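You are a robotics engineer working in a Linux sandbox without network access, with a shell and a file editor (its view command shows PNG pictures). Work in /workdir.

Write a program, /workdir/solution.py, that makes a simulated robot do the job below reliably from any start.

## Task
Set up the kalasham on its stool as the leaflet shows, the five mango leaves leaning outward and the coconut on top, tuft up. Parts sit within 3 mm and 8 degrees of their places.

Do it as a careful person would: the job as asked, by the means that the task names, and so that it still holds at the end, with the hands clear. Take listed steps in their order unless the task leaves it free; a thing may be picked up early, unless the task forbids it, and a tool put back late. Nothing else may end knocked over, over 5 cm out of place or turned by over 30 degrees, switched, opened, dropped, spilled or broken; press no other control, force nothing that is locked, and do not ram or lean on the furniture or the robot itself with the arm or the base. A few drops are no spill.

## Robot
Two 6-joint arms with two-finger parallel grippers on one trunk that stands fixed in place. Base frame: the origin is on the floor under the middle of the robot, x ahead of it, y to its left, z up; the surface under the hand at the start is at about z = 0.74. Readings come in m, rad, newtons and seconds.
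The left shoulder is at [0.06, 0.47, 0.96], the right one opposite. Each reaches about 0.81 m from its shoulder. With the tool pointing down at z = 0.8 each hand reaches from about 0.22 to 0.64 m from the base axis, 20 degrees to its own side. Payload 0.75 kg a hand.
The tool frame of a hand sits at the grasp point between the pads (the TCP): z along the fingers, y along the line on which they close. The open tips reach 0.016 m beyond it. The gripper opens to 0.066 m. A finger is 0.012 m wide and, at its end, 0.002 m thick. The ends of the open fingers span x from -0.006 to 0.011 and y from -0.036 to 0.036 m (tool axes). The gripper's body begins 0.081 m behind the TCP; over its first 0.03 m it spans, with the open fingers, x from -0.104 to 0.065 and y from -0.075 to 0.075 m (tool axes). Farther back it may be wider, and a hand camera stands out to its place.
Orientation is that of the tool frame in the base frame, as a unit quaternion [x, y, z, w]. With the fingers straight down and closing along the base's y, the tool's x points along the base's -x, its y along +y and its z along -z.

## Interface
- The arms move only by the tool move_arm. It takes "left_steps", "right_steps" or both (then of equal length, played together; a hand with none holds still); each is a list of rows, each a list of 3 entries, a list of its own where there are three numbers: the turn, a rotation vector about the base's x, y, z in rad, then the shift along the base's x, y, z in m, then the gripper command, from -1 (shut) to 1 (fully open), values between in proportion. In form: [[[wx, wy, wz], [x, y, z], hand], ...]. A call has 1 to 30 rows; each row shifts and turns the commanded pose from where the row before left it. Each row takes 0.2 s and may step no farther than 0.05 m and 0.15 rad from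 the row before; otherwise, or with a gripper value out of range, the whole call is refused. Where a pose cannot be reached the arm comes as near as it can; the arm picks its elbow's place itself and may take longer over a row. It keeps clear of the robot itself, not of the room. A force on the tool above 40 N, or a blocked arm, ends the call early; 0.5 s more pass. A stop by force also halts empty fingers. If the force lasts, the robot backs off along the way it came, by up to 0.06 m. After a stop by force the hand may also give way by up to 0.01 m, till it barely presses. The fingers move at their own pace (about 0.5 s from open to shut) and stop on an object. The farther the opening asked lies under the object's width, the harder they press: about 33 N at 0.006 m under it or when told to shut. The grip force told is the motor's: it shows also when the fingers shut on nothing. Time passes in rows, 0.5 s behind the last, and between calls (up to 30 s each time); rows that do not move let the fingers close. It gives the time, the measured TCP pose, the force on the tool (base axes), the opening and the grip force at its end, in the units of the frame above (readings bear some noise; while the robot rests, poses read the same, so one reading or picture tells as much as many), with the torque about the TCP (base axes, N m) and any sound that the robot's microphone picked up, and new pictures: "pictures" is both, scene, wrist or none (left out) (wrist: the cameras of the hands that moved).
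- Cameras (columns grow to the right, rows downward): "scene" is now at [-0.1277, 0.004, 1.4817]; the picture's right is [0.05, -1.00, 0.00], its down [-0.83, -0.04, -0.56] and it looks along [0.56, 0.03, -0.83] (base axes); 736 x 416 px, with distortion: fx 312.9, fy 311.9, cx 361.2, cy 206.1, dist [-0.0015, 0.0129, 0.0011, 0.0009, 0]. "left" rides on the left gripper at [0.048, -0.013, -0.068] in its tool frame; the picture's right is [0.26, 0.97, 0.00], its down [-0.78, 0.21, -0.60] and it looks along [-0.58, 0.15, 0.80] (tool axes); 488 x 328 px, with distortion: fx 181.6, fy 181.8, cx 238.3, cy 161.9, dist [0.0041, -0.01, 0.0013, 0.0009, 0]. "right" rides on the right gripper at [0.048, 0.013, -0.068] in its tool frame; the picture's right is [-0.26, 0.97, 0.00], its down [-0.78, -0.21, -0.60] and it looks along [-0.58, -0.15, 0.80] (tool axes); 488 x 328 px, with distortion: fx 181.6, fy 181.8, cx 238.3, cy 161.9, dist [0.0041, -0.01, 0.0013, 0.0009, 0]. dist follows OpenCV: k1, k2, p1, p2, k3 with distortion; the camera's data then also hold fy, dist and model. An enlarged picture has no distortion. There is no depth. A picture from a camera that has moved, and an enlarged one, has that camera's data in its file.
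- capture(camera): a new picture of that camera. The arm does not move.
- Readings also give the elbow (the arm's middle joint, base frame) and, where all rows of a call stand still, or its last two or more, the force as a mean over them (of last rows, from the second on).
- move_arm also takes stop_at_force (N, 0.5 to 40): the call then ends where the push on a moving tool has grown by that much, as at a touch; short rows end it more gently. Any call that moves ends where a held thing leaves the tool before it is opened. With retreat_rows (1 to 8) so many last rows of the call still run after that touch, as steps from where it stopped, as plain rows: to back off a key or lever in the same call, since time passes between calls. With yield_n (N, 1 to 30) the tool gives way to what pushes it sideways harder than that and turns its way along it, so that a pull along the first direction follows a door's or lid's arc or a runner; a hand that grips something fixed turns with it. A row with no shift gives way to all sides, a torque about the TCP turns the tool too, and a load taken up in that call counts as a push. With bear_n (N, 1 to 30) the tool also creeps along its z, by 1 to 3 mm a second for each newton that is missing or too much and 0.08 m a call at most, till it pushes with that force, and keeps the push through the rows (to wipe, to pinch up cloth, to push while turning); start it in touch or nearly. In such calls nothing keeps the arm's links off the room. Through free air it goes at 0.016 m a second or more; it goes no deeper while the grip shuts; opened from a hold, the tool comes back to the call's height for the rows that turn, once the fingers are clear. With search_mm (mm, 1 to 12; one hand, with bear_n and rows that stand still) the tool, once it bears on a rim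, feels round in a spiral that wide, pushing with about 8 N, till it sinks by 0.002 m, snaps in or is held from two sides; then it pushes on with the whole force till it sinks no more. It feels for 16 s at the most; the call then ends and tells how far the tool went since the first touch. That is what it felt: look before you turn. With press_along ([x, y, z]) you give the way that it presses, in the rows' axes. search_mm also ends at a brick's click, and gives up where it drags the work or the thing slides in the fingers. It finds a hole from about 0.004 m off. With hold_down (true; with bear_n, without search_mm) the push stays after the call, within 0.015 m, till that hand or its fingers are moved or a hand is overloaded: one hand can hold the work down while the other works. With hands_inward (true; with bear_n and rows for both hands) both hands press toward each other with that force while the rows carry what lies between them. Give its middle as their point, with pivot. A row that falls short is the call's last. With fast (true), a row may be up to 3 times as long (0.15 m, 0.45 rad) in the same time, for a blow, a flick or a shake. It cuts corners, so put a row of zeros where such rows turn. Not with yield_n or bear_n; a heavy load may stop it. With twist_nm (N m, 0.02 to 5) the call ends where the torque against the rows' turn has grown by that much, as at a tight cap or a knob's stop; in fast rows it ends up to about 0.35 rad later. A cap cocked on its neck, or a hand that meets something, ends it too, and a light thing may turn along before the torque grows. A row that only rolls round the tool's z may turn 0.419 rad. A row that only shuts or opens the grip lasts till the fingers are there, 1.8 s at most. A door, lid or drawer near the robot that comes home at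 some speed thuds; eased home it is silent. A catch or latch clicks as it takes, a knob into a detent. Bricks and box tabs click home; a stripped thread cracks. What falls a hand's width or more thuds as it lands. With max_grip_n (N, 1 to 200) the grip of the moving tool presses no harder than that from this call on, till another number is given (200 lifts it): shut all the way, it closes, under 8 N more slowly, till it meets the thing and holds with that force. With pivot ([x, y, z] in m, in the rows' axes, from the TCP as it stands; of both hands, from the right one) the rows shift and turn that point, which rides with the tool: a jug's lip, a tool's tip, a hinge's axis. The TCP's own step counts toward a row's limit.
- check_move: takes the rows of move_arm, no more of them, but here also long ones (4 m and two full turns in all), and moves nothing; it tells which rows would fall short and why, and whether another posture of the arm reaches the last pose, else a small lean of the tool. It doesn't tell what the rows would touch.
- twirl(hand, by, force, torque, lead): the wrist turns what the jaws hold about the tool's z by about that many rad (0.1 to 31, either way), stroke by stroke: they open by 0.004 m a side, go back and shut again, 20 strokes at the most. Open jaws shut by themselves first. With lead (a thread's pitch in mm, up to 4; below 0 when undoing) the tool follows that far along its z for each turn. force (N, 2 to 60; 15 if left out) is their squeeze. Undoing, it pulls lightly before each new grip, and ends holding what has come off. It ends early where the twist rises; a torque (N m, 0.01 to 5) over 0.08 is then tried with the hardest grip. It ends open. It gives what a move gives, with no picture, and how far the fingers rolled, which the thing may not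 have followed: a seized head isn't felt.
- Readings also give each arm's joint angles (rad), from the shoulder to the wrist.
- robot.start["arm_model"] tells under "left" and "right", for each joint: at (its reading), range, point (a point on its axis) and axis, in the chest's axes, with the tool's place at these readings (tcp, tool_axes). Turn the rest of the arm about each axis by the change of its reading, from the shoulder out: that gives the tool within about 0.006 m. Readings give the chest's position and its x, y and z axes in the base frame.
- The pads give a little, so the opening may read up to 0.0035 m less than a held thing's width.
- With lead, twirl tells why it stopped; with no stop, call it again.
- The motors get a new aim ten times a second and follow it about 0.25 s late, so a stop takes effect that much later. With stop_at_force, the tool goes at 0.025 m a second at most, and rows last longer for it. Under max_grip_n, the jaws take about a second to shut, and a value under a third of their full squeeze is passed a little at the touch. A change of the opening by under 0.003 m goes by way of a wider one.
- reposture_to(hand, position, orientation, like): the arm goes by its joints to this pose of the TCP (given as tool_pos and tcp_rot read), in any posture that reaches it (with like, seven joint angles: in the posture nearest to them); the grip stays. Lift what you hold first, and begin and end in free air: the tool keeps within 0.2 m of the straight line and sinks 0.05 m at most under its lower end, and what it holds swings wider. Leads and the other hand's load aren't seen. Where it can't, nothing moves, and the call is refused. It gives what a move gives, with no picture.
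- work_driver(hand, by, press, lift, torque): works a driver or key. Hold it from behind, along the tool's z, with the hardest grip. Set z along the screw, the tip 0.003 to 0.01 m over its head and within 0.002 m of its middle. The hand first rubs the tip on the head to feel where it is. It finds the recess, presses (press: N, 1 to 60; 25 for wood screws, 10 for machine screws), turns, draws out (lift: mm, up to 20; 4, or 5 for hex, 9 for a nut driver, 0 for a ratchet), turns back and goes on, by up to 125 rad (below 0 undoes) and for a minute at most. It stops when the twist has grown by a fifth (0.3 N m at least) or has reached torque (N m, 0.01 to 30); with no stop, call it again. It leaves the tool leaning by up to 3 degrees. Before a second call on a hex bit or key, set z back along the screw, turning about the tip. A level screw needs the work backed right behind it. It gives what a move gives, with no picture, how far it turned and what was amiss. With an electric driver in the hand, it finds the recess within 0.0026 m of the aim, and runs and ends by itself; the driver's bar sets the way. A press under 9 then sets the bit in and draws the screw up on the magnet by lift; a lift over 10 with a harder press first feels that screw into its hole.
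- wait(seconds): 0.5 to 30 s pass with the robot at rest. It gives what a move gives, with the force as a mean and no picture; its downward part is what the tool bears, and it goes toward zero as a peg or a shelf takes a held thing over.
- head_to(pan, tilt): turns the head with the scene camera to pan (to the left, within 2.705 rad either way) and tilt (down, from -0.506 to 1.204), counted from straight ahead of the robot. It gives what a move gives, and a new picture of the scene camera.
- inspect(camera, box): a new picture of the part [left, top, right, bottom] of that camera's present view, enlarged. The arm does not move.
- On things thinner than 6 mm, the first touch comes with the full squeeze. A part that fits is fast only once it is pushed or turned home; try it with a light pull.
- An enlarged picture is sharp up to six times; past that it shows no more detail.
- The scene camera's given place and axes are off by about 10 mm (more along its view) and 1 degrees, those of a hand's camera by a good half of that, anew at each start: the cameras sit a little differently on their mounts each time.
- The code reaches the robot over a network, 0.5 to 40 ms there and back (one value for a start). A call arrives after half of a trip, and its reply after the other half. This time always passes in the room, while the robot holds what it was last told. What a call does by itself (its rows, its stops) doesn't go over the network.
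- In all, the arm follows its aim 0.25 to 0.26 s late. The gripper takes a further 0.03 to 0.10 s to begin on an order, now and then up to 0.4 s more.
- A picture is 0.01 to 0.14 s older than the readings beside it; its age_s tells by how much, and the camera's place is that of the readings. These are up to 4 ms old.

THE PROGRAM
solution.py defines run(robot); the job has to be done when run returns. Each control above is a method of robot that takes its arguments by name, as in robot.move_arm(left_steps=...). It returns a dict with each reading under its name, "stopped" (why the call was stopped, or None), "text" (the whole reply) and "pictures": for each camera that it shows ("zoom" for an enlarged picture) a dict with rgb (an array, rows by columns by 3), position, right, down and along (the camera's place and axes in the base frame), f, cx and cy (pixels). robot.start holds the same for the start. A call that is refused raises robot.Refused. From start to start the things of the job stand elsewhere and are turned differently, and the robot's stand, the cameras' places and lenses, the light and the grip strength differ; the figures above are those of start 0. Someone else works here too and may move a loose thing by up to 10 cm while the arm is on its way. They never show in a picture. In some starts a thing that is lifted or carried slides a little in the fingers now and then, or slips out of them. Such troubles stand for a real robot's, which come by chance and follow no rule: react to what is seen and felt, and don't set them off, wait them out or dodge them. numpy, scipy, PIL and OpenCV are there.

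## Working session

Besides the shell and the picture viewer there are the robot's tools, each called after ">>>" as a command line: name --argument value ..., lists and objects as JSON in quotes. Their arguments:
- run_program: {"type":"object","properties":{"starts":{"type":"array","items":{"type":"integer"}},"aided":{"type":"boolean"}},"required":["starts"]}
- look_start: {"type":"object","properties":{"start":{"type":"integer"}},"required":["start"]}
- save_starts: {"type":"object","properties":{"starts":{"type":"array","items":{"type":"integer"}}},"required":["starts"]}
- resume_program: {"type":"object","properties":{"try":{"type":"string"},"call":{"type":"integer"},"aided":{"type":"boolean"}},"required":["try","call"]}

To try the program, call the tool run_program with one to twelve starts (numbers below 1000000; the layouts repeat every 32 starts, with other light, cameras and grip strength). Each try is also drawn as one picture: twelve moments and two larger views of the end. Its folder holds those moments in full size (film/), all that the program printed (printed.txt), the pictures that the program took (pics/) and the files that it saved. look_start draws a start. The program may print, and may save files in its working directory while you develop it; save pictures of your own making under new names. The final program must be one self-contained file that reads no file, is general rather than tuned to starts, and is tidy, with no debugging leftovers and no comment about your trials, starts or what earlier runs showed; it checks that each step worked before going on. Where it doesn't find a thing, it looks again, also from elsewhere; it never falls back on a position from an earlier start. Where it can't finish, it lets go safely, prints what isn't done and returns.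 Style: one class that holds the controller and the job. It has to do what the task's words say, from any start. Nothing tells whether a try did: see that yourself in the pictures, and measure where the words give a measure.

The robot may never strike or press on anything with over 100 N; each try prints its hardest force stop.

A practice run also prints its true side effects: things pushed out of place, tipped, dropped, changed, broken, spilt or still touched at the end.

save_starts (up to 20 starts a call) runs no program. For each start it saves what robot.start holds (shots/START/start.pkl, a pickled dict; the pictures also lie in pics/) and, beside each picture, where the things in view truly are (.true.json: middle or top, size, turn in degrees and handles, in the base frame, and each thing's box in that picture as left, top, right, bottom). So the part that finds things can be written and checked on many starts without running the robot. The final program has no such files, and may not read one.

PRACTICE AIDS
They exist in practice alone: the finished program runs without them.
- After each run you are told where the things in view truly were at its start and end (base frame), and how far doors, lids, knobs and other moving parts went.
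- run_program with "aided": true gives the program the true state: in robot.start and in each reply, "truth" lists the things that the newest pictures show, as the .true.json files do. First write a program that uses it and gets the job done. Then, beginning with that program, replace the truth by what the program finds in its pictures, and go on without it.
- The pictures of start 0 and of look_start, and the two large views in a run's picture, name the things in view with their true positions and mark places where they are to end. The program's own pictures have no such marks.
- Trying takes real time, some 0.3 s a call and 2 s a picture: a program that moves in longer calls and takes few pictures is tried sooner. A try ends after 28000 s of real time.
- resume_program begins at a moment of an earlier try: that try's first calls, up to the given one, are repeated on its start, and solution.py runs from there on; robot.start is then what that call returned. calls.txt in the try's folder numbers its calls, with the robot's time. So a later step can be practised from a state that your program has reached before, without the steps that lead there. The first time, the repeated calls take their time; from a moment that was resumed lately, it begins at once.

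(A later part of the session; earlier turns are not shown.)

```bash
cd /workdir; cat src/t_job.py src/s_nudge.py src/z_run.py src/m_core.py
```

```text
    # ------------------------------------------------------------ the job

    def on_stool(self, name):
        return length((self.middle(name) - self.at['stool'][:3, 3])[:2]) < 0.1 and self.middle(name)[2] > self.at['stool'][2, 3]

    def easiest(self, names):
        return min(names, key=lambda name: self.best_grasp(name, self.at[name])[0]) if len(names) > 1 else names[0]

    def fetch(self, name):
        """Gets the part, or one like it, into a hand."""
        alike = [other for other in PARTS if kind_of(other) == kind_of(name) and other not in self.done]
        if not any(other in self.at for other in alike):
            self.search(name)
        known = [other for other in alike if other in self.at]
        known = [other for other in known if self.on_stool(other)] or self.locate(self.easiest(known))
        if not known:
            raise Setback(f'the {kind_of(name)} is not where it was')
        name = self.easiest(known)
        if name == 'coconut' and self.at[name][2, 2] < 0.5 and self.best_grasp(name, self.at[name], loyalty=0)[0] > DETOUR + 1.5:
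            if turn := self.best_swivel():
                return self.swivel_coconut(turn)
        self.take(name)

    def advance(self, name):
        """Takes the job one step toward having a part in its place."""
        self.relays.clear()
        hand = next((hand for hand in HANDS if self.held[hand]), None)
        above = [other for other in self.done if stage(other) > stage(name) and other != 'marigold']
        if hand is None and not above and name == 'marigold' and name in self.at and max(self.misfit(name)[:2]) < 12 * MM:
            return self.centre_marigold()
        if hand is None:
            return self.take(above[-1]) if above else self.fetch(name)
        held, G = self.held[hand]
        if stage(held) != stage(name):
            return self.put_down(hand)
        seats = self.next_seats(held)
        cost, = self.placing(hand, held, inverse(G)[None], np.array([self.width(hand)]))
        cost += self.carrying(hand, held, self.wanted[hand], seats @ inverse(G))
        seat = seats[cost.argmin()]
        if cost.min() == np.inf:
            if held not in LEAVES or not self.pass_over(hand):
                self.put_down(hand)
        elif self.bring(hand, seat):
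            posts = self.posts_for(hand, seat)
            self.place(hand, seat, posts)
            self.count_done(held)
            if not self.seated(held, posts):
                raise Setback(f'the {kind_of(held)} does not sit well')

    def judge(self, name, views):
        """Measures a part that should be in its place. Gives whether it sits well, or None if it isn't there."""
        support = SEATS[kind_of(name)].support
        if support not in self.at or name == 'pot' and 'ring' not in self.at:
            return None
        self.at[name] = self.seat_for(name)
        shown = [outline(view, self.shape(name), self.at[name])[0] for view in self.veiled(views, name)]
        if sum(map(len, shown)) < 45:
            return True
        if name == 'collar':
            self.at[name] = best_turn(self.shape(name), self.at[name], np.arange(-36, 36, 9), self.veiled(views, name)[:1])['T']
        laden = name == 'pot' and 'collar' in self.done
        spreads = {name: doubt(2.5 * MM, (0.5 if laden else 4) * DEG), support: doubt(0.5 * MM, 0.2 * DEG)}
        return self.sits_well(name) if self.measure(spreads, self.veiled(views, name, support), 5)[0] > SURE else None

    def review(self):
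        """Measures the stool and all that stands on it; what is amiss in three looks counts as not done."""
        free = [hand for hand in HANDS if not self.held[hand]]
        for hand in free:
            self.rest(hand)
        self.follow_stool()
        doubtful, askew = sorted(self.done, key=stage), {}
        for _ in range(3):
            if not doubtful:
                break
            hand = max(free, key=lambda hand: SIDE[hand] * self.at['stool'][1, 3] + self.random.uniform(0, 0.1))
            top = [name for name in doubtful if stage(name) >= stage(doubtful[-1]) - 1]
            posts = self.lookouts(hand, [(self.shape(name), self.at[name]) for name in top],
                                  np.mean([self.at[name][:3, 3] for name in top], 0),
                                  self.solids(*top) + self.limbs(OTHER[hand]) + self.loads())
            views = self.looks(posts, np.vstack([self.extent(name) for name in ['stool'] + self.done]))
            self.rest(hand)
            for name in list(doubtful):
                verdict = self.judge(name, views)
                if verdict:
                    doubtful.remove(name)
                elif verdict is not None:
                    askew[name] = self.at[name]
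        for name in doubtful:
            self.done.remove(name)
            del self.at[name]
            if name in askew:
                self.at[name] = askew[name]

    def recover(self):
        """After a setback: finds out what the hands still hold and what still stands."""
        for hand in HANDS:
            if self.width(hand) < EMPTY:
                self.held[hand] = None
        if all(self.held.values()):
            giver = min(HANDS, key=self.width)
            self.let_go(giver, self.width(giver) + 12 * MM)
        for hand in HANDS:
            if self.held[hand]:
                self.rest(OTHER[hand])
                self.rest(hand)
                self.check_load(hand)
        self.review()

    def work(self):
        """Goes on till all sits well, or till it has been set back too often."""
        setbacks, shaken, reviewed = 0, False, set()
        for _ in range(150):
            try:
                todo = [name for name in PARTS if name not in self.done]
                if not self.ready:
                    self.prepare()
                elif shaken:
                    self.recover()
                    shaken, reviewed = False, set(self.done)
                elif todo in ([], ['coconut']) and reviewed != set(self.done):
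                    self.review()
                    reviewed = set(self.done)
                elif todo:
                    self.advance(todo[0])
                else:
                    break
            except (Setback, LookupError, ValueError) as setback:
                self.report(f'Setback: {setback}.')
                setbacks, shaken = setbacks + 1, self.ready
                if setbacks > self.patience:
                    break

    def finish(self):
        """Puts down what the hands still hold, takes them clear and tells how far the job has got."""
        for hand in HANDS:
            for _ in range(3):
                with suppress(Setback):
                    if self.held[hand]:
                        self.put_down(hand)
                    self.rest(hand)
                    break
        missing = [name for name in PARTS if name not in self.done]
        self.report('Not in place: ' + ', '.join(missing) + '.' if missing else 'The kalasham is set up.')

    def report(self, text):
        print(text)
    # ------------------------------------------------------------ moving what can't be grasped as it lies

    def best_swivel(self):
        """The turn about its belly, clear of other things, after which the lying coconut is grasped best."""
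        T, things = self.at['coconut'], self.solids('coconut', 'table', 'board')
        options = [(self.best_grasp('coconut', T, loyalty=0)[0] - 1, 0)]
        for way in (1, -1):
            for turn in way * np.arange(15, 271, 15) * DEG:
                goal = turned(T, turn * UP, carry(T, BELLY))
                if room(carry(goal, self.shapes['coconut']['sparse']), things).min() < -3 * MM:
                    break
                options.append((self.best_grasp('coconut', goal, loyalty=0)[0] + abs(turn) / 2, turn))
        cost, turn = min(options)
        return turn if cost < np.inf else 0

    def swivel_coconut(self, turn):
        """Turns the lying coconut as far as one stroke goes, with both fingertips pressed on top of its belly."""
        belly = carry(self.at['coconut'], BELLY)
        hand = HANDS[int(belly[1] < 0)]
        ways = bearing(belly - self.arm[hand]['shoulder']) + np.sign(turn) * np.arange(-60, 61, 5) * DEG
        strokes = []
        for lean in np.arange(20, 61, 2.5) * DEG:
            R = axes(heading(ways) * np.sin(lean) - UP * np.cos(lean), heading(ways + np.pi / 2))
            tools = frame(R, belly + 25 * MM * UP - R @ FINGER[2])
            q = postures(self.arm[hand], raised(tools, -10 * MM))
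            runs, count = label((slack(q) > -0.01) & (self.clearance(hand, q, self.solids('coconut'), WIDEST) > 0))
            strokes += [tools[runs == run + 1] for run in range(count)]
        tools = max(strokes, key=len, default=[])
        if len(tools) < 3:
            raise Setback('the coconut is out of reach')
        spare = max(len(tools) - 2 - int(abs(turn) / (5 * DEG)), 0)
        tools = tools[spare // 2:len(tools) - spare // 2]
        self.rest(OTHER[hand])
        self.opening[hand] = WIDEST
        self.go(hand, self.reach(hand, raised(tools[0], 30 * MM)), still=2)
        self.settle(hand, raised(tools[0], 12 * MM), tools[0], limit=1.5 * MM)
        self.glide(hand, raised(tools[0], -15 * MM), still=1)
        self.glide(hand, *raised(tools, -15 * MM), pace=0.4)
        self.glide(hand, raised(tools[-1], 30 * MM), pace=0.25)


def run(robot):
    job = Kalasham(robot)
    job.work()
    job.finish()
# ---------------------------------------------------------------- the controller and the job

class Setback(Exception):
    """A step didn't work out; the job looks again and goes on from what it sees."""


class Kalasham:
    """Builds the kalasham: it looks, plans, moves, and checks each step in its pictures."""

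    patience = 30

    def __init__(self, robot):
        self.robot, self.reply = robot, robot.start
        self.random = np.random.default_rng(1)
        self.lens = {name: robot.start['pictures'][name] for name in ('scene',) + HANDS}
        self.mount = {hand: inverse(self.read_frame(hand)) @ camera_frame(self.lens[hand]) for hand in HANDS}
        self.nominal = {hand: make_arm(hand, self.mount[hand]) for hand in HANDS}
        self.arm = dict(self.nominal)
        self.head = camera_frame(self.lens['scene'])
        self.opening = {hand: WIDEST for hand in HANDS}
        self.held = {hand: None for hand in HANDS}
        self.wanted, self.drag, self.aim = {}, {}, {}
        for hand in HANDS:
            self.start_over(hand)
        self.shapes = make_shapes()
        self.grasps = {kind: make_grasps(kind, self.shapes[kind]) for kind in SEATS}
        self.at = dict(trunk=np.eye(4))
        self.white, self.astray = {}, dict(stool=np.zeros(3))
        self.done, self.tried, self.placings = [], [], dict.fromkeys(PARTS, 0)
        self.relays, self.crowds = {}, {}
        self.ready = False

    # ------------------------------------------------------------ readings and motion

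    def read_frame(self, hand):
        return frame(Rotation.from_quat(self.reply[hand + '_tcp_rot']).as_matrix(), self.reply[hand + '_tool_pos'])

    def posture(self, hand, read=None):
        """The motor angles, from the tool's frame as it is read, which is finer than the joint readings."""
        joints = np.delete(self.reply[hand + '_joint angles'], 2) * np.where([1, 0, 0, 1, 0, 1], -SIDE[hand], 1)
        if abs(joints[4]) < 0.1:
            return joints
        read = self.read_frame(hand) if read is None else read
        return joints + wrap(postures(self.nominal[hand], read, np.sign(joints[4])) - joints)

    def tool(self, hand):
        """Where the tool really is."""
        return linkage(self.arm[hand], self.posture(hand))[0]

    def width(self, hand):
        return self.reply[hand + '_grip_width']

    def reach(self, hand, T):
        """The posture for a tool frame."""
        q = postures(self.arm[hand], T)
        if np.min(slack(q)) < -0.05:
            raise Setback(f'the {hand} hand cannot reach there')
        return q

    def asked(self, hand, q):
        """The frame to ask for, so that the soft joints come to a posture."""
        arm = self.nominal[hand]
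        return linkage(arm, q + FRICTION * self.drag[hand] + SAG * levers(arm, q, -0.1 * UP))[0]

    def start_over(self, hand):
        """Takes the arm's present posture for the one that it was sent to."""
        self.wanted[hand], self.drag[hand] = self.posture(hand), np.zeros(6)
        self.learn(hand, 0)

    def learn(self, hand, share):
        """Allows for a share of the last miss in the moves that follow."""
        self.aim[hand] = self.asked(hand, self.wanted[hand] + share * (self.posture(hand) - self.wanted[hand]))

    def play(self, hand, way, still=0, **options):
        """Sends postures as rows, one each, and then rows that stand still."""
        grip = float(np.clip(2 * self.opening[hand] / WIDEST - 1, -1, 1))
        rows = []
        for q in way:
            self.drag[hand] = np.clip(self.drag[hand] + (q - self.wanted[hand]) / 0.004, -1, 1)
            last, T = self.aim[hand], self.asked(hand, q)
            self.wanted[hand], self.aim[hand] = q, T
            turn, shift = rotvec(T[:3, :3] @ last[:3, :3].T), (T - last)[:3, 3]
            count = int(max(length(turn) / 0.148, length(shift) / 0.049)) + 1
            rows += [[(turn / count).tolist(), (shift / count).tolist(), grip]] * count
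        rows += [[[0, 0, 0], [0, 0, 0], grip]] * still
        for first in range(0, len(rows), 30):
            try:
                self.reply = self.robot.move_arm(**{hand + '_steps': rows[first:first + 30]}, **options)
            except self.robot.Refused as refusal:
                self.start_over(hand)
                raise Setback(f'a move of the {hand} arm was refused') from refusal
            if self.reply['stopped'] or 'out of reach' in self.reply['text']:
                self.start_over(hand)
                if self.width(hand) < EMPTY:
                    self.held[hand] = None
                raise Setback(f'the {hand} arm stopped: {self.reply["stopped"] or "out of reach"}')

    def paced(self, hand, corners, pace=1.0):
        """Postures a row apart along a way from the last one through the corners, eased at both ends."""
        corners = np.vstack([self.wanted[hand], corners])
        fine = np.vstack([np.linspace(a, b, 24, endpoint=False) for a, b in zip(corners, corners[1:])] + [corners[-1]])
        T = linkage(self.nominal[hand], fine)[0]
        turn = length(rotvec(T[1:, :3, :3] @ np.swapaxes(T[:-1, :3, :3], 1, 2)))
        cost = np.max([length(np.diff(T[:, :3, 3], axis=0)) / 0.04, turn / 0.13,
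                       np.abs(np.diff(fine, axis=0)).max(1) / 0.16], 0) / pace
        done = np.r_[0, np.cumsum(cost + 1e-9)]
        count = int(np.ceil(done[-1] + 0.7))
        shares = np.minimum(0.5 + 0.5 * np.minimum(np.arange(count), np.arange(count)[::-1]), 1)
        shares = shares if shares.sum() >= done[-1] else np.r_[shares[:1], 1, shares[1:]]
        at = np.cumsum(shares) / shares.sum() * done[-1]
        return np.column_stack([np.interp(at, done, column) for column in fine.T])

    def move(self, hand, corners, pace=1.0, still=0):
        self.play(hand, self.paced(hand, corners, pace), still)

    def glide(self, hand, *frames, pace=0.15, still=1):
        """Moves the tool slowly and straight through frames near by."""
        self.move(hand, self.reach(hand, np.array(frames)), pace, still)

    def miss(self, hand, goal, point):
        """How far a point that rides with the tool is from where a tool frame would have it."""
        return carry(self.tool(hand), point) - carry(goal, point)

    def settle(self, hand, goal, onward, point=FINGERTIP, limit=0.8 * MM):
        """Brings the tool exactly to a frame, each joint running up the way that it will go on."""
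        q, line = self.reach(hand, goal), unit((onward - goal)[:3, 3])
        run_up = np.where(self.reach(hand, onward) > q, -RUN_UP, RUN_UP)
        sideways = self.across(hand, q, q + run_up, point, line)
        run_up = run_up * np.clip(6 * MM / sideways, 0.6, 1)
        for attempt in range(6):
            way = list(self.paced(hand, q + run_up, 0.4))
            self.play(hand, way + [q + run_up * share for share in (1, 0.65, 0.3, 0)], still=2)
            off = self.miss(hand, goal, point)
            if length(off - 0.6 * line * (off @ line)) < limit * (1 + attempt / 8):
                break
            self.learn(hand, 1 if attempt == 0 else 0.6)

    def across(self, hand, a, b, point, line):
        return length(np.cross(np.diff(carry(linkage(self.arm[hand], [a, b])[0], point), axis=0)[0], line))

    def grip(self, hand, opening):
        self.opening[hand] = min(opening, WIDEST)
        self.play(hand, [], still=5)

    # ------------------------------------------------------------ looking

    def eye(self, camera):
        """A view without a picture: what the camera would show now."""
        blind = [part for hand in HANDS for part in self.limbs(hand)[:1 if hand == camera else None]]
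        view = dict(lens_view(self.lens[camera], self.head), camera=camera, blind=blind,
                    doubt=VIEW_DOUBT[camera != 'scene'])
        if camera != 'scene':
            view.update(q=self.posture(camera), T=self.tool(camera) @ self.arm[camera]['mount'])
        return view

    def look(self, camera, points=None, box=None):
        """An enlarged picture that holds the points, as a view from where the camera really is."""
        eye = self.eye(camera)
        size = np.array(eye['rgb'].shape[1::-1])
        if points is not None:
            uv = np.clip(project(eye, points), 0, size)
            half = np.clip(((uv.max(0) - uv.min(0)) / 2 / size).max(), 1 / 12, 0.5) * size
            middle = np.clip((uv.max(0) + uv.min(0)) / 2, half, size - half)
            box = np.r_[middle - half, middle + half]
        box = [int(round(x)) for x in ((0, 0, *size) if box is None else box)]
        picture = self.robot.inspect(camera=camera, box=box)['pictures']['zoom']
        return dict(eye, **lens_view(picture, eye['T']), white=self.white.get(camera))

    def overview(self):
        """The whole work area through the head's camera, put together from enlarged pictures."""
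        size = np.array(self.lens['scene']['rgb'].shape[1::-1])
        uv = np.clip(project(self.eye('scene'), WORK_AREA), 0, size)
        tile = size // 4
        counts = np.ceil((uv.max(0) - uv.min(0)) / (tile - 4)).astype(int)
        low = np.minimum(uv.min(0), size - tile)
        high = np.maximum(uv.max(0) - tile, low)
        corners = np.column_stack(combinations(*[np.linspace(*span) for span in zip(low, high, counts)])).astype(int)
        return dict(mosaic([self.look('scene', box=np.r_[corner, corner + tile]) for corner in corners]), doubt=doubt(0, 0))
```

```bash
cd /workdir; cat src/p_look.py src/n_route.py src/o_calib.py; cat dev/t1.py; cat dev/rec.py
```

```text
    # ------------------------------------------------------------ finding and measuring

    def ground(self):
        return [(self.shape(name), self.at[name]) for name in ('table', 'board', 'rack', 'stand', 'stool')]

    def veiled(self, views, *but):
        """The views with all that could hide something in them but the named things."""
        things = self.solids(*FURNITURE, *but) + self.loads(*but)
        return [dict(view, blind=view['blind'] + things) for view in views]

    def looks(self, posts, points):
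        """Views from posts: cameras, each with a posture that its hand is to take first, or with None."""
        views = [self.look(camera, points) for camera, q in posts if q is None]
        for hand, q in sorted([post for post in posts if post[1] is not None],
                              key=lambda post: travel(post[1], self.wanted[post[0]])):
            if travel(q, self.wanted[hand]) > 1e-3:
                self.go(hand, q, still=3)
            views.append(self.look(hand, points))
        return views

    def views(self, cameras, points, *but):
        return self.veiled([self.look(camera, points) for camera in cameras], *but)

    def extent(self, name, margin=10 * MM):
        P = carry(self.where(name), self.shape(name)['sparse'])
        return np.vstack([P + margin * way for way in np.vstack([np.eye(3), -np.eye(3)])])

    def measure(self, spreads, views, tries=4):
        """Fits things (name: doubt) to views and notes those that are there. Gives the worth of each fit.

        A fit that suits one view alone counts for less, and is sought again along that view's line of sight."""
        parts, best = [(self.shape(name), self.where(name), spread) for name, spread in spreads.items()], None
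        shape, T, spread = parts[0]
        for attempt in range(tries):
            parts[0] = (shape, T, spread * (1 + attempt / 3))
            if attempt % 2:
                surest = views[np.argmax([match * min(count, 25) for match, count in best[0]['per_view']])]
                sight = np.r_[unit(carry(T, shape['middle']) - surest['T'][:3, 3]), 0, 0, 0]
                parts[0] = (shape, best[0]['T'], 0.7 * spread + np.outer(sight, sight) * 4 * MM)
            results, moved = fit(parts, views, seed=attempt)
            results = [rated(kind_of(name), self.shape(name), result, moved) for name, result in zip(spreads, results)]
            matches = sorted(match for match, count in results[0]['per_view'] if count > 20)
            results[0]['worth'] *= np.interp(([1] + matches)[-2:][0], [0.25, 0.5], [0.7, 1])
            if best is None or results[0]['worth'] > best[0]['worth']:
                best = results
            if best[0]['worth'] > 0.6:
                break
        for name, result in zip(spreads, best):
            if result['worth'] > SURE:
                self.note(name, result['T'])
        return [result['worth'] for result in best]

    def see(self, views, kind, near=None, least=0.4):
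        """Notes the loose parts of a kind that views show, in place of those they should have shown. Gives their names."""
        loose = [name for name in PARTS if kind_of(name) == kind and name not in self.done and not self.holder(name)]
        former = [self.at.pop(name) for name in loose
                  if name in self.at and (near is None or kind != 'leaf' or length(self.middle(name) - near) < 0.09)]
        missing = [name for name in loose if name not in self.at]
        known = self.solids(*FURNITURE) + self.loads()
        found = find(views, kind, self.shapes[kind], len(missing), known, self.ground(), self.at['board'], near, former, least)
        for name, result in zip(missing, found):
            self.note(name, result['T'])
        return missing[:len(found)]

    def survey(self, view, kinds=('coconut', 'pot', 'collar', 'marigold', 'ring', 'leaf')):
        """Notes the loose parts in an overview, the plain ones first, so that no look-alike takes their place."""
        view = dict(view, T=self.head, white=self.white['scene'])
        for kind in [kind for kind in kinds if kind == 'leaf' or not self.see([view], kind, least=0.62)]:
            self.see([view], kind)

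    def furnish(self, view):
        """Notes the board, and what stands by it, from the head's overview."""
        view = dict(view, T=self.head)
        view['white'] = table_white(view)
        board = None if view['white'] is None else guess_board(view)
        if board is None:
            raise Setback('the board is not in sight')
        (result,), _ = fit([(self.shapes['board'], board, doubt([4 * MM, 4 * MM, 0], [0, 0, DEG]))], [view])
        board = result['T']
        self.at.update(board=board, table=board, wall=board, rack=board, stand=board @ frame(p=(0.08, 0.31, 0.009)),
                       leaflet=guess_leaflet(view, board))
        for camera in ('scene',) + HANDS:
            white = table_white(view if camera == 'scene' else lens_view(self.lens[camera], camera_frame(self.lens[camera])), board)
            self.white[camera] = self.white.get('scene', view['white']) if white is None else white

    def prepare(self):
        """Finds the board and the stool, calibrates on it and finds the parts."""
        for hand in HANDS:
            self.rest(hand)
        view = self.overview()
        self.furnish(view)
        stool = guess_stool(view)
        if stool is None:
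            raise Setback('the stool is not in sight')
        self.at['stool'] = stool
        if not self.calibrate():
            raise Setback('the cameras could not be calibrated on the stool')
        self.furnish(view)
        self.at['stool'] = self.squared(self.at['stool'], view)
        self.survey(view)
        self.ready = True

    def squared(self, stool, view):
        """The stool's frame turned by whole dots, so that it suits the stool's sides."""
        best = best_turn(self.shapes['stool'], stool, np.arange(4) * 22.5, [dict(view, T=self.head)])['T']
        turn = bearing((inverse(stool) @ best)[:3, 0])
        return stool @ frame(spin(2, turn - wrap(turn, 22.5 * DEG)))

    def follow_stool(self):
        """Measures the stool again, looks for it if it has been moved, and takes what stands on it along."""
        old, level = self.at['stool'], doubt([2.5 * MM, 2.5 * MM, 0], [0, 0, 1.5 * DEG])
        if self.measure({'stool': level}, self.views(['scene'], self.extent('stool', 15 * MM), 'stool'))[0] < SURE:
            view = self.overview()
            stool = guess_stool(view)
            if stool is None:
                raise Setback('the stool is not in sight')
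            stool = self.squared(stool, view)
            turn = wrap(bearing(stool[:3, 0]) - bearing(old[:3, 0]), 90 * DEG)
            self.at['stool'] = frame(spin(2, turn) @ old[:3, :3], np.r_[stool[:2, 3], old[2, 3]])
            for name in self.done:
                self.at[name] = self.at['stool'] @ inverse(old) @ self.at[name]
            self.measure({'stool': level}, self.views(['scene'], self.extent('stool', 15 * MM), 'stool'))

    def look_down(self, spot, face=None):
        """Views of a place on the table: from the nearer hand if one can see it, and from the head.

        The hand looks from above, and a little along the normal of a face; with none, from the head's side."""
        face = unit(np.cross(UP, self.head[:3, 3] - spot)) if face is None else face
        points = spot + box_skin(0, np.array([0.12, 0.12, 0.02]), 1)
        for hand in HANDS:
            self.rest(hand)
        views = [self.look('scene', points)]
        for hand in sorted(HANDS, key=lambda hand: -SIDE[hand] * spot[1]):
            if self.held[hand]:
                continue
            self.opening[hand] = WIDEST
            q = self.viewpoints(hand, spot, 0.18, 0.24, 35 * DEG)[:200]
            q = q[self.clearance(hand, q, self.obstacles(hand)) > 10 * MM]
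            eyes = (linkage(self.arm[hand], q)[0] @ self.arm[hand]['mount'])[:, :3, 3]
            others = [thing for thing in self.solids(*FURNITURE) if length(carry(thing[1], thing[0]['middle']) - spot) > 0.04]
            free = room(np.linspace(spot + 20 * MM * UP, eyes, 14), others).min(0)
            sight = unit(eyes - spot)
            worth = (np.minimum(free, 0.02) * 30 + 2 * sight[:, 2] + 1.5 * np.minimum(np.abs(sight @ face), 0.55)
                     - 0.5 * travel(q, self.wanted[hand]) + self.random.uniform(0, 0.1, len(q)))
            if len(q):
                self.go(hand, q[worth.argmax()], still=3)
                return [self.look(hand, points)] + views
        return views

    def locate(self, name):
        """Looks at a loose part from close by. Gives the names of the parts of its kind that lie there."""
        spot, R = self.middle(name), self.at[name][:3, :3]
        face = R @ np.cross(EY, self.shapes['leaf']['along'][64]) if name in LEAVES else UP
        return self.see(self.look_down(spot, face), kind_of(name), spot)

    def search(self, name):
        """Looks for a part that isn't where it was: with the head, then along the table with the hands."""
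        for hand in HANDS:
            self.rest(hand)
        self.survey(self.overview(), [kind_of(name)])
        for y, x in zip(*combinations((-0.3, -0.45, -0.15, 0.0, 0.15, 0.3, 0.45), (0.09, -0.09))):
            if any(kind_of(other) == kind_of(name) and other in self.at and other not in self.done for other in PARTS):
                return
            spot = carry(self.at['board'], (x, y, 0))
            self.see(self.look_down(spot), kind_of(name), spot)
        raise Setback(f'the {kind_of(name)} is not to be found')

    def insight(self, camera, T, parts, focus, things):
        """What a camera at a frame would tell of where each of the parts (shape, frame) is about a point."""
        view, gains = dict(lens_view(self.lens[camera], T), blind=[]), []
        for shape, at in parts:
            others = before(view, shape, at, things + [part for part in parts if part[1] is not at])
            P, _, normal, _ = outline(view, shape, at, others)
            J = normal_motion(view, P, normal, focus)[:, :3] * np.exp(-length(P - focus) / 0.05)[:, None] * MM
            gains.append(J.T @ J * ((4.8 if camera == 'scene' else 2.7) * facing(view, shape, at)) ** 2)
        return np.array(gains)

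    def best_view(self, hand, q, parts, focus, things, near, known=0):
        """Of some postures, one near a given one in which a hand's camera and the head's add most to what is known
        of parts (shape, frame) about a point. Gives it, and what each of the two cameras tells there."""
        options = []
        for posture in q:
            limbs = self.limbs(hand, posture, self.opening[hand])
            mine = self.insight(hand, limbs[0][1] @ self.arm[hand]['mount'], parts, focus, things + limbs[:1])
            head = self.insight('scene', self.head, parts, focus, things + limbs)
            cost = blur(known + mine + head) + 0.3 * blur(mine) + 0.15 * travel(posture, near)
            options.append((cost, posture, mine, head))
        return min(options, key=lambda option: option[0])[1:]

    def lookouts(self, hand, parts, focus, things, known=0):
        """Posts that tell where parts (shape, frame) are about a point: the head, and one or two of a free hand."""
        self.opening[hand] = WIDEST
        q = self.viewpoints(hand, focus, 0.16, 0.26, 8 * DEG, 3000)[:300]
        q = q[self.clearance(hand, q, things + parts) > 12 * MM]
        eyes = (linkage(self.arm[hand], q)[0] @ self.arm[hand]['mount'])[:, :3, 3]
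        in_sight = 20 * room(np.linspace(focus + 0.25 * (eyes - focus), eyes, 12), things).min(0)
        posts, other, near = [('scene', None)], self.head[:3, 3], self.wanted[hand]
        for _ in range(min(len(q), 2)):
            promise = (np.sin(angle(eyes - focus, other - focus)) + in_sight - 0.3 * travel(q, near)
                       + self.random.uniform(0, 0.3, len(q)))
            near, mine, head = self.best_view(hand, q[np.argsort(-promise)[:12]], parts, focus, things, near, known)
            known, other = known + mine, eyes[travel(q, near).argmin()]
            posts.append((hand, near))
            if blur(known + head) < 0.62:
                break
        return posts
    # ------------------------------------------------------------ keeping clear

    def shape(self, name):
        return self.shapes[kind_of(name)]

    def holder(self, name):
        return next((hand for hand in HANDS if self.held[hand] and self.held[hand][0] == name), None)

    def where(self, name):
        """A thing's frame, also while it is held."""
        hand = self.holder(name)
        return self.at[name] if hand is None else self.tool(hand) @ self.held[hand][1]

    def note(self, name, T):
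        if kind_of(name) in ('ring', 'marigold') and T[2, 2] < 0:
            T = T @ frame(spin(0, np.pi))
        hand = self.holder(name)
        if hand is None:
            self.at[name] = T
        else:
            self.held[hand] = (name, inverse(self.tool(hand)) @ T)

    def middle(self, name):
        return carry(self.where(name), self.shape(name)['middle'])

    def solids(self, *but):
        """The things that stand or lie somewhere, with their frames."""
        return [(self.shape(name), T) for name, T in self.at.items() if name not in but]

    def limbs(self, hand, q=None, opening=None):
        """An arm's parts with their frames, the fingers first."""
        T, elbow = linkage(self.arm[hand], self.posture(hand) if q is None else q)
        wrist = carry(T, -WRIST_TO_TCP * UP)
        return [(make_fingers(self.width(hand) if opening is None else opening), T), (make_housing(), T),
                (make_limb(elbow, wrist), np.eye(4)), (make_limb(self.arm[hand]['shoulder'], elbow), np.eye(4))]

    def loads(self, *but):
        """What the hands hold, with its frames."""
        return [(self.shape(held[0]), self.where(held[0])) for held in self.held.values() if held and held[0] not in but]

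    def obstacles(self, hand):
        return self.solids() + self.limbs(OTHER[hand]) + self.loads(*(self.held[hand] or ())[:1])

    def clearance(self, hand, q, things, opening=None, carried=None):
        """For each posture, the room that the arm has beyond what it should have."""
        T, elbow = linkage(self.arm[hand], q)
        if opening is None:
            opening = max(self.width(hand), self.opening[hand])
        forearm = np.linspace(elbow, carry(T, -WRIST_TO_TCP * UP), 7, axis=-2)
        free = np.minimum(gripper_room(T, opening, things), room(forearm, things, 0.08).min(-1) - 0.05)
        if carried is not None:
            free = np.minimum(free, room(carry(T @ carried[1], self.shape(carried[0])['sparse']), things).min(-1) - 4 * MM)
        return free

    def sway(self, hand, a, b, q):
        """How far postures tip the tool beyond what the change from posture a to b calls for."""
        a, b, q = (linkage(self.arm[hand], posture)[0][..., 2, :3] for posture in (a, b, q))
        return (angle(q, a) + angle(q, b) - angle(a, b)) / 2
< truncated lines 265-267 >
...ers of a clear way to a posture on which the tool sways no more than so far, or None."""
        arm, start, things = self.arm[hand], self.posture(hand), self.obstacles(hand)
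        least = min(self.clearance(hand, np.array([start, goal]), things, carried=self.held[hand]).min() - 2 * MM, 0)

        def clear(a, b):
            """Only near its ends may the way be as tight as they are."""
            q = np.linspace(a, b, int(travel(a, b) / 0.012) + 2)
            needed = np.minimum(least + 0.15 * np.minimum(travel(q, start), travel(q, goal)), 10 * MM)
            return self.sway(hand, start, goal, q).max() < sway and all(
                (self.clearance(hand, q[part], things, carried=self.held[hand]) >= needed[part]).all()
                for part in (slice(1, None, 5), slice(None)))

        if clear(start, goal):
            return [goal]
        reached = ([[start]], [[goal]])
        for attempt in range(160):
            mine, theirs = reached[attempt % 2], reached[1 - attempt % 2]
            way = mine[self.random.integers(len(mine))] if attempt > 40 else mine[0]
            step = self.random.normal([0, -0.3, 0, 0, 0, 0], [0.12, 0.15, 0.25, 0.2, 0.25, 0.2])
            step += self.random.uniform(0, 0.3) * (rest_posture(hand) - way[-1])
            via = np.clip(way[-1] + step * self.random.uniform(0.4, 1 + attempt / 60), LOWEST, HIGHEST)
            if sway < np.pi:
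                last, T = linkage(arm, [way[-1], via])[0]
                via = postures(arm, frame(spin(2, self.random.normal(0, 0.5)) @ last[:3, :3], T[:3, 3]))
            if slack(via) < 0 or not clear(way[-1], via):
                continue
            mine.append(way + [via])
            for rest in sorted(theirs, key=lambda other: travel(other[-1], via))[:3]:
                if clear(via, rest[-1]):
                    corners = way + [via] + rest[::-1]
                    return (corners[::-1] if attempt % 2 else corners)[1:]
        return None

    def go(self, hand, goal, still=0):
        """Takes an arm to a posture, round whatever is in the way; a heavy load stays as upright as it can."""
        if travel(goal, self.wanted[hand]) < 1e-3 and not still:
            return
        heavy = self.held[hand] and self.held[hand][0] in HEAVY
        for sway in (14 * DEG, 28 * DEG, 4) if heavy else (4,):
            corners = self.route(hand, goal, sway)
            if corners is not None:
                self.move(hand, corners, 0.7 if self.held[hand] else 1.0, still)
                return self.learn(hand, 0.5) if still else None
        raise Setback(f'no clear way for the {hand} arm')

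    def rest(self, hand):
        """Takes an arm out of the way, without tipping what it holds."""
        if not self.held[hand]:
            return self.go(hand, rest_posture(hand))
        tool, spots = self.tool(hand), self.random.uniform((0.28, 0.2, 0.92), (0.5, 0.45, 1.05), (400, 3))
        R = spin(2, self.random.normal(0, 1, len(spots))) @ tool[:3, :3]
        q = postures(self.arm[hand], frame(R, spots * [1, SIDE[hand], 1]))
        q = q[slack(q) > 0.1]
        q = q[np.argsort(travel(q, self.wanted[hand]))[:40]]
        q = q[self.clearance(hand, q, self.obstacles(hand), carried=self.held[hand]) > 13 * MM]
        self.go(hand, q[0] if len(q) else rest_posture(hand), still=3)

    def viewpoints(self, hand, target, near, far, lowest, count=1500):
        """Postures within reach from which a hand's camera sees a point ahead of its fingers."""
        rise, distance = self.random.uniform(lowest, 85 * DEG, count), self.random.uniform(near, far, (count, 1))
        out = heading(self.random.uniform(0, 2 * np.pi, count)) * np.cos(rise)[:, None] + np.sin(rise)[:, None] * UP
        R = axes(-out, self.random.standard_normal((count, 3))) @ spin(0, -self.random.uniform(12, 24, count) * DEG)
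        q = postures(self.arm[hand], frame(R, target + out * distance) @ inverse(self.arm[hand]['mount']))
        return q[slack(q) > 0.08]

    # ------------------------------------------------------------ calibration

    def telling_postures(self, hand, count):
        """Postures whose views of the stool tell most about an arm's errors."""
        stool = self.at['stool']
        q = self.viewpoints(hand, stool[:3, 3], 0.19, 0.3, 35 * DEG, 3000)
        q = q[(np.abs(q[:, 3]) < 2.2) & (np.abs(q[:, 5]) < 2.6)][:250]
        q = q[self.clearance(hand, q, self.obstacles(hand) + [(make_block((400, 600, 75)), frame(p=(0.55, 0, 0.8)))]) > 0.012]

        def sights(errors):
            arm = make_arm(hand, self.mount[hand], errors * ERROR_SPREAD)
            P = into(linkage(arm, q)[0] @ arm['mount'], stool_dots(stool)[::4])
            return (P[..., :2] / P[..., 2:]).reshape(len(q), -1)

        size = len(ERROR_SPREAD)
        J = np.stack([sights(0.01 * step) - sights(0 * step) for step in np.eye(size)], -1) / (0.01 * 0.002)
        gains, known, chosen = np.swapaxes(J, 1, 2) @ J, np.eye(size), []
        for _ in range(count):
            worth = np.linalg.slogdet(known + gains)[1]
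            worth[chosen] = -np.inf
            chosen.append(worth.argmax())
            known = known + gains[chosen[-1]]
        return list(q[chosen])

    def calibrate(self):
        """Learns from the stool's dots how the arms and cameras differ from what their readings say."""
        head = camera_frame(self.lens['scene'])
        sightings = []

        def sight(camera, leeway):
            stool = self.at['stool']
            view = self.look(camera, carry(stool, box_skin(0, np.array([55 * MM + leeway] * 2 + [MM]), 1)))
            found = match_dots(view, stool, 2 * leeway)
            if found is not None:
                sightings.append((view, *found))
                self.arm, self.head, self.at['stool'], misfit = calibrated(sightings, self.mount, head, stool)
            return found is not None

        if not sight('scene', 10 * MM):
            return False
        for hand in HANDS:
            seen = 0
            for _ in range(3):
                todo = self.telling_postures(hand, 8 - seen)
                while todo:
                    q = todo.pop(int(np.argmin(travel(np.array(todo), self.posture(hand)))))
                    with suppress(Setback):
                        self.go(hand, q, still=3)
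                        seen += sight(hand, (30 if seen < 3 else 12) * MM)
                if seen >= 7:
                    break
            self.rest(hand)
            if seen < 5:
                return False
        return True

def run(robot):
    k=Dev(Recorder(robot)); t0=time.process_time(); k.patience=5
    k.work(); k.finish(); k.say('cpu',time.process_time()-t0); print(len(k.done),'done')


# ======== development harness
import pickle, time, sys, os, traceback, copy
np.set_printoptions(precision=3, suppress=True, linewidth=170)
TRUE=dict(ring='pot ring',pot='kalasham pot',marigold='marigold',collar='collar',coconut='coconut',leaf='mango',stool='stool')
STATE=('arm','head','mount','nominal','at','held','opening','wanted','drag','aim','white','done','reply','lens','random')
class Recorder:
    def __init__(s,robot):
        s.robot=robot; s.start=robot.start; s.Refused=robot.Refused; s.n=0; s.file=open('log.pkl','wb'); s.truth={}; s.keep(robot.start); s.put('start',{},robot.start)
    def keep(s,r):
        if r.get('truth'): s.truth=r['truth']
    def put(s,name,kw,r):
        r=dict(r); r['pictures']={c:{k:v for k,v in p.items() if k!='rgb'} for c,p in r.get('pictures',{}).items()}
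        pickle.dump((name,kw,r),s.file); s.file.flush()
    def __getattr__(s,name):
        def call(**kw):
            r=getattr(s.robot,name)(**kw); s.n+=1; s.put(name,kw,r); s.keep(r)
            odd=[l for l in r.get('text','').split('\n') if 'reach' in l or 'sound' in l or 'hear' in l or 'microphone' in l]
            if r.get('stopped') or odd:
                with open('log.txt','a') as f: print('!! call',s.n,r.get('stopped'),odd,file=f)
            return r
        return call
def true(robot,name): return [t for t in robot.start['truth'] if name in t['name']]
def slim(view): return {k:v for k,v in view.items() if k not in('tones','blind','hsv')}
def drawn(view,items,size=330):
    im=np.ascontiguousarray(view['rgb'][...,::-1]); al=[outline(view,sh,T,[it for j,it in enumerate(items) if j!=k]) for k,(sh,T) in enumerate(items)]
    a=np.vstack([project(view,carry(T,sh['sparse'])) for sh,T in items]); a=np.clip(a,0,im.shape[1::-1]); c=(a.min(0)+a.max(0))/2; h=max((a.max(0)-a.min(0)).max()/2*1.25,20); k=size/2/h
    im=cv2.warpAffine(im,np.column_stack([k*np.eye(2),size/2-k*c]),(size,size),flags=cv2.INTER_CUBIC)
    for P,uv,n,kind in al:
        for p in uv: cv2.circle(im,tuple(int(x*16) for x in (p-c)*k+size/2),12,(255,255,0),-1,cv2.LINE_AA,4)
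    return im
_mf,_ml=make_fingers,make_limb
def make_fingers(o): return dict(_mf(o),tag=('make_fingers',o))
def make_limb(a,b): return dict(_ml(a,b),tag=('make_limb',a,b))
RATED=[]; _rated=rated
def rated(kind,shape,result,views):
    r=_rated(kind,shape,result,views); RATED.append((r,views)); return r
class Dev(Kalasham):
    def say(s,*a):
        with open('log.txt','a') as f: print('%4d %4.0fs'%(s.robot.n,s.reply['clock']),*a,file=f)
    def look(s,*a,**k):
        v=super().look(*a,**k); v['call']=s.robot.n; return v
    def packed(s,v):
        names={id(x):n for n,x in s.shapes.items()}
        d={k:v[k] for k in('T','f','c','camera','q','white','doubt','call') if k in v}
        d['blind']=[(names.get(id(x)) or x.get('tag',('make_housing',)),T) for x,T in v['blind']]
        if v['rgb'].shape[1]>800: d['rgb']=v['rgb']
        return d
    def state(s):
        d={k:getattr(s,k) for k in vars(s) if k not in('robot','shapes','grasps','crowds')}; d['reply']={k:v for k,v in s.reply.items() if k!='pictures'}
        d['lens']={c:dict(p,rgb=np.zeros(p['rgb'].shape[:2]+(0,),np.uint8)) for c,p in s.lens.items()}; return d
    def snap(s,tag,*args):
        os.makedirs('snap',exist_ok=True); pickle.dump((s.state(),args,s.robot.truth),open('snap/%04d_%s.pkl'%(s.robot.n,tag),'wb'))
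    def versus(s,name):
        t=[x for x in s.robot.truth if TRUE.get(kind_of(name),'?') in x['name']]
        if not t or not(name in s.at or s.holder(name)): return ''
        c=s.middle(name)+getattr(s,'gauge',0); x=min(t,key=lambda x:length(c-x['centre'])); T=s.where(name)
        return 'err%s tilt %.0f/%d'%(((c-x['centre'])*1000).round().astype(int),angle(T[:3,2],UP)/DEG,x['tilt'])
    def picture(s,tag,names,views):
        items=[(s.shape(n),s.where(n)) for n in names if n in s.at or s.holder(n)]
        if items: os.makedirs('fits',exist_ok=True); cv2.imwrite('fits/%04d_%s.jpg'%(s.robot.n,tag),np.hstack([drawn(v,items) for v in views]),[1,88])
    def best_rated(s,step=1):
        r=RATED[:]; RATED.clear(); i=max(range(0,len(r),step),key=lambda i:r[i][0]['worth']); return r[i:i+step],len(r)//step
    def measure(s,spreads,views,*a):
        RATED.clear(); old={n:s.where(n) for n in spreads}; s.snap('measure',spreads,[s.packed(v) for v in views]); w=super().measure(spreads,views,*a); R,tries=s.best_rated(len(spreads))
        for n,(r,v) in zip(spreads,R): s.say('  fit',n,'%.2f'%r['worth'],' '.join('%.2f/%d'%x for x in r['per_view']),'moved %.1fmm %.1f°'%(length(carry(old[n],s.shape(n)['middle'])-carry(r['T'],s.shape(n)['middle']))*1000,angle(old[n][:3,2],r['T'][:3,2])/DEG),s.versus(n))
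        s.picture(list(spreads)[0],spreads,R[0][1]); return w
    def measure_load(s,hand,*a):
        RATED.clear(); name,G=s.held[hand]; s.snap('load',hand); ok=super().measure_load(hand,*a); ((r,v),),tries=s.best_rated(); D=inverse(s.tool(hand))@r['T']
        s.say('  load',name,'%.2f'%r['worth'],' '.join('%.2f/%d'%x for x in r['per_view']),'tries',tries,'shift',((carry(D@inverse(G),FINGERTIP)-FINGERTIP)*1000).round(1),'turn',(rotvec((D@inverse(G))[:3,:3])/DEG).round(),'w %.1f'%(s.width(hand)*1000),s.versus(name))
        s.picture('load',[name],v); return ok
    def see(s,views,kind,near=None,least=0.4):
        RATED.clear(); s.snap('see',[s.packed(v) for v in views],kind,near); f=super().see(views,kind,near,least)
        w=lambda n:max([r['worth'] for r,_ in RATED if length(carry(r['T'],s.shape(n)['middle'])-s.middle(n))<1e-5],default=0)
        s.say('  see',kind,views[0]['camera'],[n+' %.2f '%w(n)+s.versus(n) for n in f]); s.picture('see'+kind,f,views); return f
    def misfit(s,name):
        m=super().misfit(name); T,S=s.where(name),s.seat_for(name); s.say('  misfit',name,((T-S)[:3,3]*1000).round(1),'%.1f°'%(m[2]/DEG)); return m
    def settle(s,hand,goal,onward,point=FINGERTIP,*a,**k):
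        n=s.robot.n; super().settle(hand,goal,onward,point,*a,**k); s.say('  settle x%d'%(s.robot.n-n),(s.miss(hand,goal,point)*1000).round(1))
    def grip(s,hand,opening):
        goal=linkage(s.arm[hand],s.wanted[hand])[0]; a=s.miss(hand,goal,FINGERTIP); super().grip(hand,opening)
        s.say('  grip',hand,'miss',(a*1000).round(1),'->',(s.miss(hand,goal,FINGERTIP)*1000).round(1),'w %.1f'%(s.width(hand)*1000),'F',s.reply[hand+'_finger_force'],'lean %.0f'%(angle(goal[:3,2],-UP)/DEG))
    def approach(s,hand,name,g): s.say('approach',hand,name,'w%.0f'%(g['width']*1000),'tip',(carry(g['at'],FINGERTIP)*1000).round(),'cost %.1f'%g['cost']); super().approach(hand,name,g)
    def place(s,hand,*a): s.say('place',hand,s.held[hand][0]); return super().place(hand,*a)
    def route(s,hand,goal,sway):
        r=super().route(hand,goal,sway)
        if r is None: s.say('  no route',hand,'%.0f'%(sway/DEG))
        return r
    def lookouts(s,*a,**k):
        p=super().lookouts(*a,**k); s.say('  posts',len(p)-1); return p
    def centre_marigold(s): s.say('CENTRE marigold'); return super().centre_marigold()
    def put_down(s,hand): s.say('put down',hand); return super().put_down(hand)
    def pass_over(s,hand): s.say('pass',hand); return super().pass_over(hand)
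    def seated(s,name,*a):
        ok=super().seated(name,*a); s.say('SEATED' if ok else 'NOT SEATED',name,(s.astray[name][:2]*1000).round(1) if name in s.astray else ''); return ok
    def calibrate(s):
        ok=super().calibrate(); t=[x for x in s.robot.start.get('truth',[]) if 'stool' in x['name']]
        if t: s.gauge=np.r_[(t[0]['centre']-s.at['stool'][:3,3])[:2],0]
        s.say('calibrated',ok,getattr(s,'gauge',None)); return ok
    def report(s,t):
        s.say('SETBACK' if 'Setback' in t else 'END',t)
        if sys.exc_info()[0] not in(None,Setback): s.say('!! CRASH',traceback.format_exc())
    def play(s,hand,way,still=0,**o):
        super().play(hand,way,still,**o)
        if sys._getframe(1).f_code.co_name=='draw_out': s.say('  draw',(s.tool(hand)[:3,3]*1000).round(1),s.reply[hand+'_contact_force'],s.reply[hand+'_finger_force'],'w %.1f'%(s.width(hand)*1000))
    def review(s): s.snap('review'); s.say('review'); super().review(); s.say('reviewed',s.done)
    def advance(s,name): s.snap('advance',name); return super().advance(name)
```

```bash
cd /workdir; ls runs | tail -8; grep -n -B6 -A2 "shut to 1[0-9]" runs/029_*/log.txt | cut -c1-190 | head -60; cat dev/t7.py; cat /tmp/lg.py
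```

```text
028_start140
028_start148
028_start153
028_start158
029_start139
029_start148
029_start153
029_start158
runs/029_start139/log.txt-61- 156  427s   see leaf right ['leaf2 0.72 err[ 3 -1  0] tilt 55/55', 'leaf3 0.77 err[4 0 2] tilt 74/77', 'leaf4 0.66 err[ 1  3 -1] tilt 63/66']
runs/029_start139/log.txt-62- 156  427s approach right leaf2 w2 tip [21.  0. 49.] cost -2.8
runs/029_start139/log.txt-63- 159  452s   fit leaf2 0.76 0.85/94 0.75/65 moved 1.4mm 1.7° err[ 3 -1  1] tilt 55/55
runs/029_start139/log.txt-64- 162  459s   settle x2 [-1.2 -0.5 -1.5]
runs/029_start139/log.txt-65- 164  466s   grip right miss [-0.2  0.4  0. ] -> [ 4.2 -0.1 10.2] w 10.7 F 28.7 lean 15
runs/029_start139/log.txt-66- 165  468s   grip right miss [ 4.2 -0.1 10.2] -> [0.2 0.7 0.1] w 49.9 F 0.0 lean 15
runs/029_start139/log.txt:67: 166  469s SETBACK Setback: the fingers shut to 11 mm instead of 2.
runs/029_start139/log.txt-68- 170  477s   see leaf right ['leaf3 0.73 err[2 1 0] tilt 72/75']
runs/029_start139/log.txt-69- 170  477s approach right leaf3 w2 tip [30. -5. 63.] cost 1.4
--
runs/029_start158/log.txt-8-  49  134s   see leaf right ['leaf1 0.84 err[0 0 0] tilt 65/66']
runs/029_start158/log.txt-9-  49  134s approach right leaf1 w2 tip [21.  0. 49.] cost -2.2
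runs/029_start158/log.txt-10-  52  145s   fit leaf1 0.86 0.97/89 0.98/37 moved 0.7mm 1.1° err[ 1  0 -1] tilt 64/66
runs/029_start158/log.txt-11-  55  153s   settle x2 [ 0.4 -0.8  0.2]
runs/029_start158/log.txt-12-  57  157s   grip right miss [-0.   0.2  1.6] -> [0.8 1.1 5. ] w 10.5 F 21.1 lean 16
runs/029_start158/log.txt-13-  58  158s   grip right miss [0.8 1.1 5. ] -> [1.6 1.6 2.6] w 50.5 F 0.1 lean 16
runs/029_start158/log.txt:14:  59  160s SETBACK Setback: the fingers shut to 10 mm instead of 2.
runs/029_start158/log.txt-15-  63  167s   see leaf right ['leaf4 0.82 err[0 0 0] tilt 65/66', 'leaf5 0.82 err[-2 -1 -2] tilt 57/58']
runs/029_start158/log.txt-16-  63  167s approach right leaf4 w2 tip [21.  0. 49.] cost -2.2
--
runs/029_start158/log.txt-55- 145  351s   see leaf right ['leaf4 0.83 err[-2 -1 -2] tilt 57/58', 'leaf5 0.78 err[-1  0  0] tilt 130/129']
runs/029_start158/log.txt-56- 146  362s approach right leaf4 w2 tip [21.  0. 49.] cost -2.2
runs/029_start158/log.txt-57- 149  366s   fit leaf4 0.84 0.96/97 0.93/78 moved 1.3mm 0.3° err[-2  0 -2] tilt 57/58
runs/029_start158/log.txt-58- 153  375s   settle x3 [-0.3 -0.5 -0.1]
runs/029_start158/log.txt-59- 155  381s   grip right miss [ 0.1 -0.4  0.2] -> [3.6 2.  4.6] w 12.5 F 21.4 lean 7
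runs/029_start158/log.txt-60- 156  384s   grip right miss [3.6 2.  4.6] -> [ 6.1 -0.   8.7] w 50.1 F 0.1 lean 7
runs/029_start158/log.txt:61: 157  386s SETBACK Setback: the fingers shut to 12 mm instead of 2.
runs/029_start158/log.txt-62- 157  386s put down left
runs/029_start158/log.txt-63- 158  389s cpu 86.855445608
_askew=askew; FORCE=[0]
def askew(shape,grasps,T):
    g=_askew(shape,grasps,T)
    if FORCE[0]: g['cost']=g['cost']-6*(g['number']>len(grasps['at']))
    return g
def run(robot):
    k=Dev(Recorder(robot)); t0=time.process_time(); k.prepare()
    def guarded(f):
        try: return f()
        except Setback as e:
            k.report(f'Setback: {e}.')
            for h in HANDS:
                with suppress(Setback):
                    if k.width(h)<EMPTY: k.held[h]=None
                    if k.held[h]: k.put_down(h)
                    k.rest(h)
    def cycle(spot):
        FORCE[0]=1; k.relays.clear(); names=k.see(k.look_down(spot),'leaf',spot)
        if not names: return
        name=min(names,key=lambda n:length(k.middle(n)-spot)); k.take(name); FORCE[0]=0; hand=k.holder(name)
        G=k.held[hand][1]; sh=k.shapes['leaf']; best=None
        for roll in (125,-125,110,-110):
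            R=spin(2,np.arange(24)*15*DEG)@spin(0,roll*DEG)@spin(1,54.6*DEG); goals=frame(R,np.r_[spot[:2],.79]-R@sh['middle'])
            c,=k.placing(hand,name,inverse(G)[None],np.array([k.width(hand)]),goals)
            if c.min()<np.inf: best=goals[c.argmin()]; break
        if best is None: k.say('no flip'); return k.put_down(hand)
        k.go(hand,k.reach(hand,best@inverse(G)),still=2); k.let_go(hand,.04); k.say('FLIPPED'); k.at[name]=raised(k.at[name],-.03)
        names=k.locate(name)
        if not names: raise Setback('lost')
        name=min(names,key=lambda n:length(k.middle(n)-spot)); k.take(name); hand=k.holder(name)
        if k.pass_over(hand): hand=OTHER[hand]; k.say('PASSED')
        k.put_down(hand); k.say('CYCLE done')
    spots=[k.middle(n) for n in sorted([n for n in LEAVES if n in k.at],key=lambda n:k.at[n][2,2])]
    for spot in spots[:4]: guarded(lambda:cycle(spot))
    k.say('cpu',time.process_time()-t0)
import glob,re,collections
rows=[]
for f in sorted(glob.glob('/workdir/runs/0[12]*_start*/log.txt')):
    run=f.split('/')[3]
    if int(run[:3])<16: continue
    L=open(f).read().split('\n'); cur=None
    for i,l in enumerate(L):
        m=re.search(r'approach (\w+) (leaf\d) w(\d+) tip \[(.*?)\] cost (\S+)',l)
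        if m: cur=dict(run=run,call=l.split()[0],w=int(m[3]),tip=[float(x) for x in m[4].split()],cost=float(m[5]),ps='pass' in L[i-1] or 'pass' in L[i-2]); continue
        if cur is None: continue
        m=re.search(r'grip \w+ miss \[(.*?)\] -> \[(.*?)\] w (\S+) F (\S+) lean (\d+)',l)
        if m and 'got' not in cur: cur.update(got=float(m[3]),lean=int(m[5])); rows.append(cur); cur['end']=''; continue
        if 'got' in cur:
            m=re.search(r'load leaf\d (\S+) .*shift \[(.*?)\] turn \[(.*?)\] w (\S+)',l)
            if m and 'shift' not in cur: cur.update(shift=[round(float(x)) for x in m[2].split()],turn=[round(float(x)) for x in m[3].split()],w2=float(m[4]))
            if 'SEATED' in l or 'SETBACK' in l or ' pass ' in l or 'put down' in l: cur['end']=' '.join(l.split()[2:])[:44]; cur=None
        elif 'SETBACK' in l: cur=None
print(len(rows))
for kind,sel in (('rim',lambda r:r['w']>20 or r['got']>20),('stem',lambda r:2<r['w']<20 and r['got']<20),('face',lambda r:r['w']<=2 and r['got']<20)):
    R=[r for r in rows if sel(r)]; print('==',kind,len(R))
    if kind=='rim':
        c=collections.defaultdict(list)
        for r in R: c[r['cost'] if r['w']>20 else -1].append('%.0f%s'%(r['got'],'' if r['end'].startswith(('SEATED','pass')) or r['got']<20 else '!'))
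        for k in sorted(c): print(k,' '.join(c[k]))
    else:
        print('ok:',' '.join('%.1f'%r['got'] for r in R if r['end'].startswith(('SEATED','pass'))))
        for r in R:
            if not r['end'].startswith(('SEATED','pass')): print(r['run'],r['call'],r['tip'],r['cost'],'pass' if r['ps'] else '','got',r['got'],r.get('w2'),r.get('shift'),r.get('turn'),r['end'])
```

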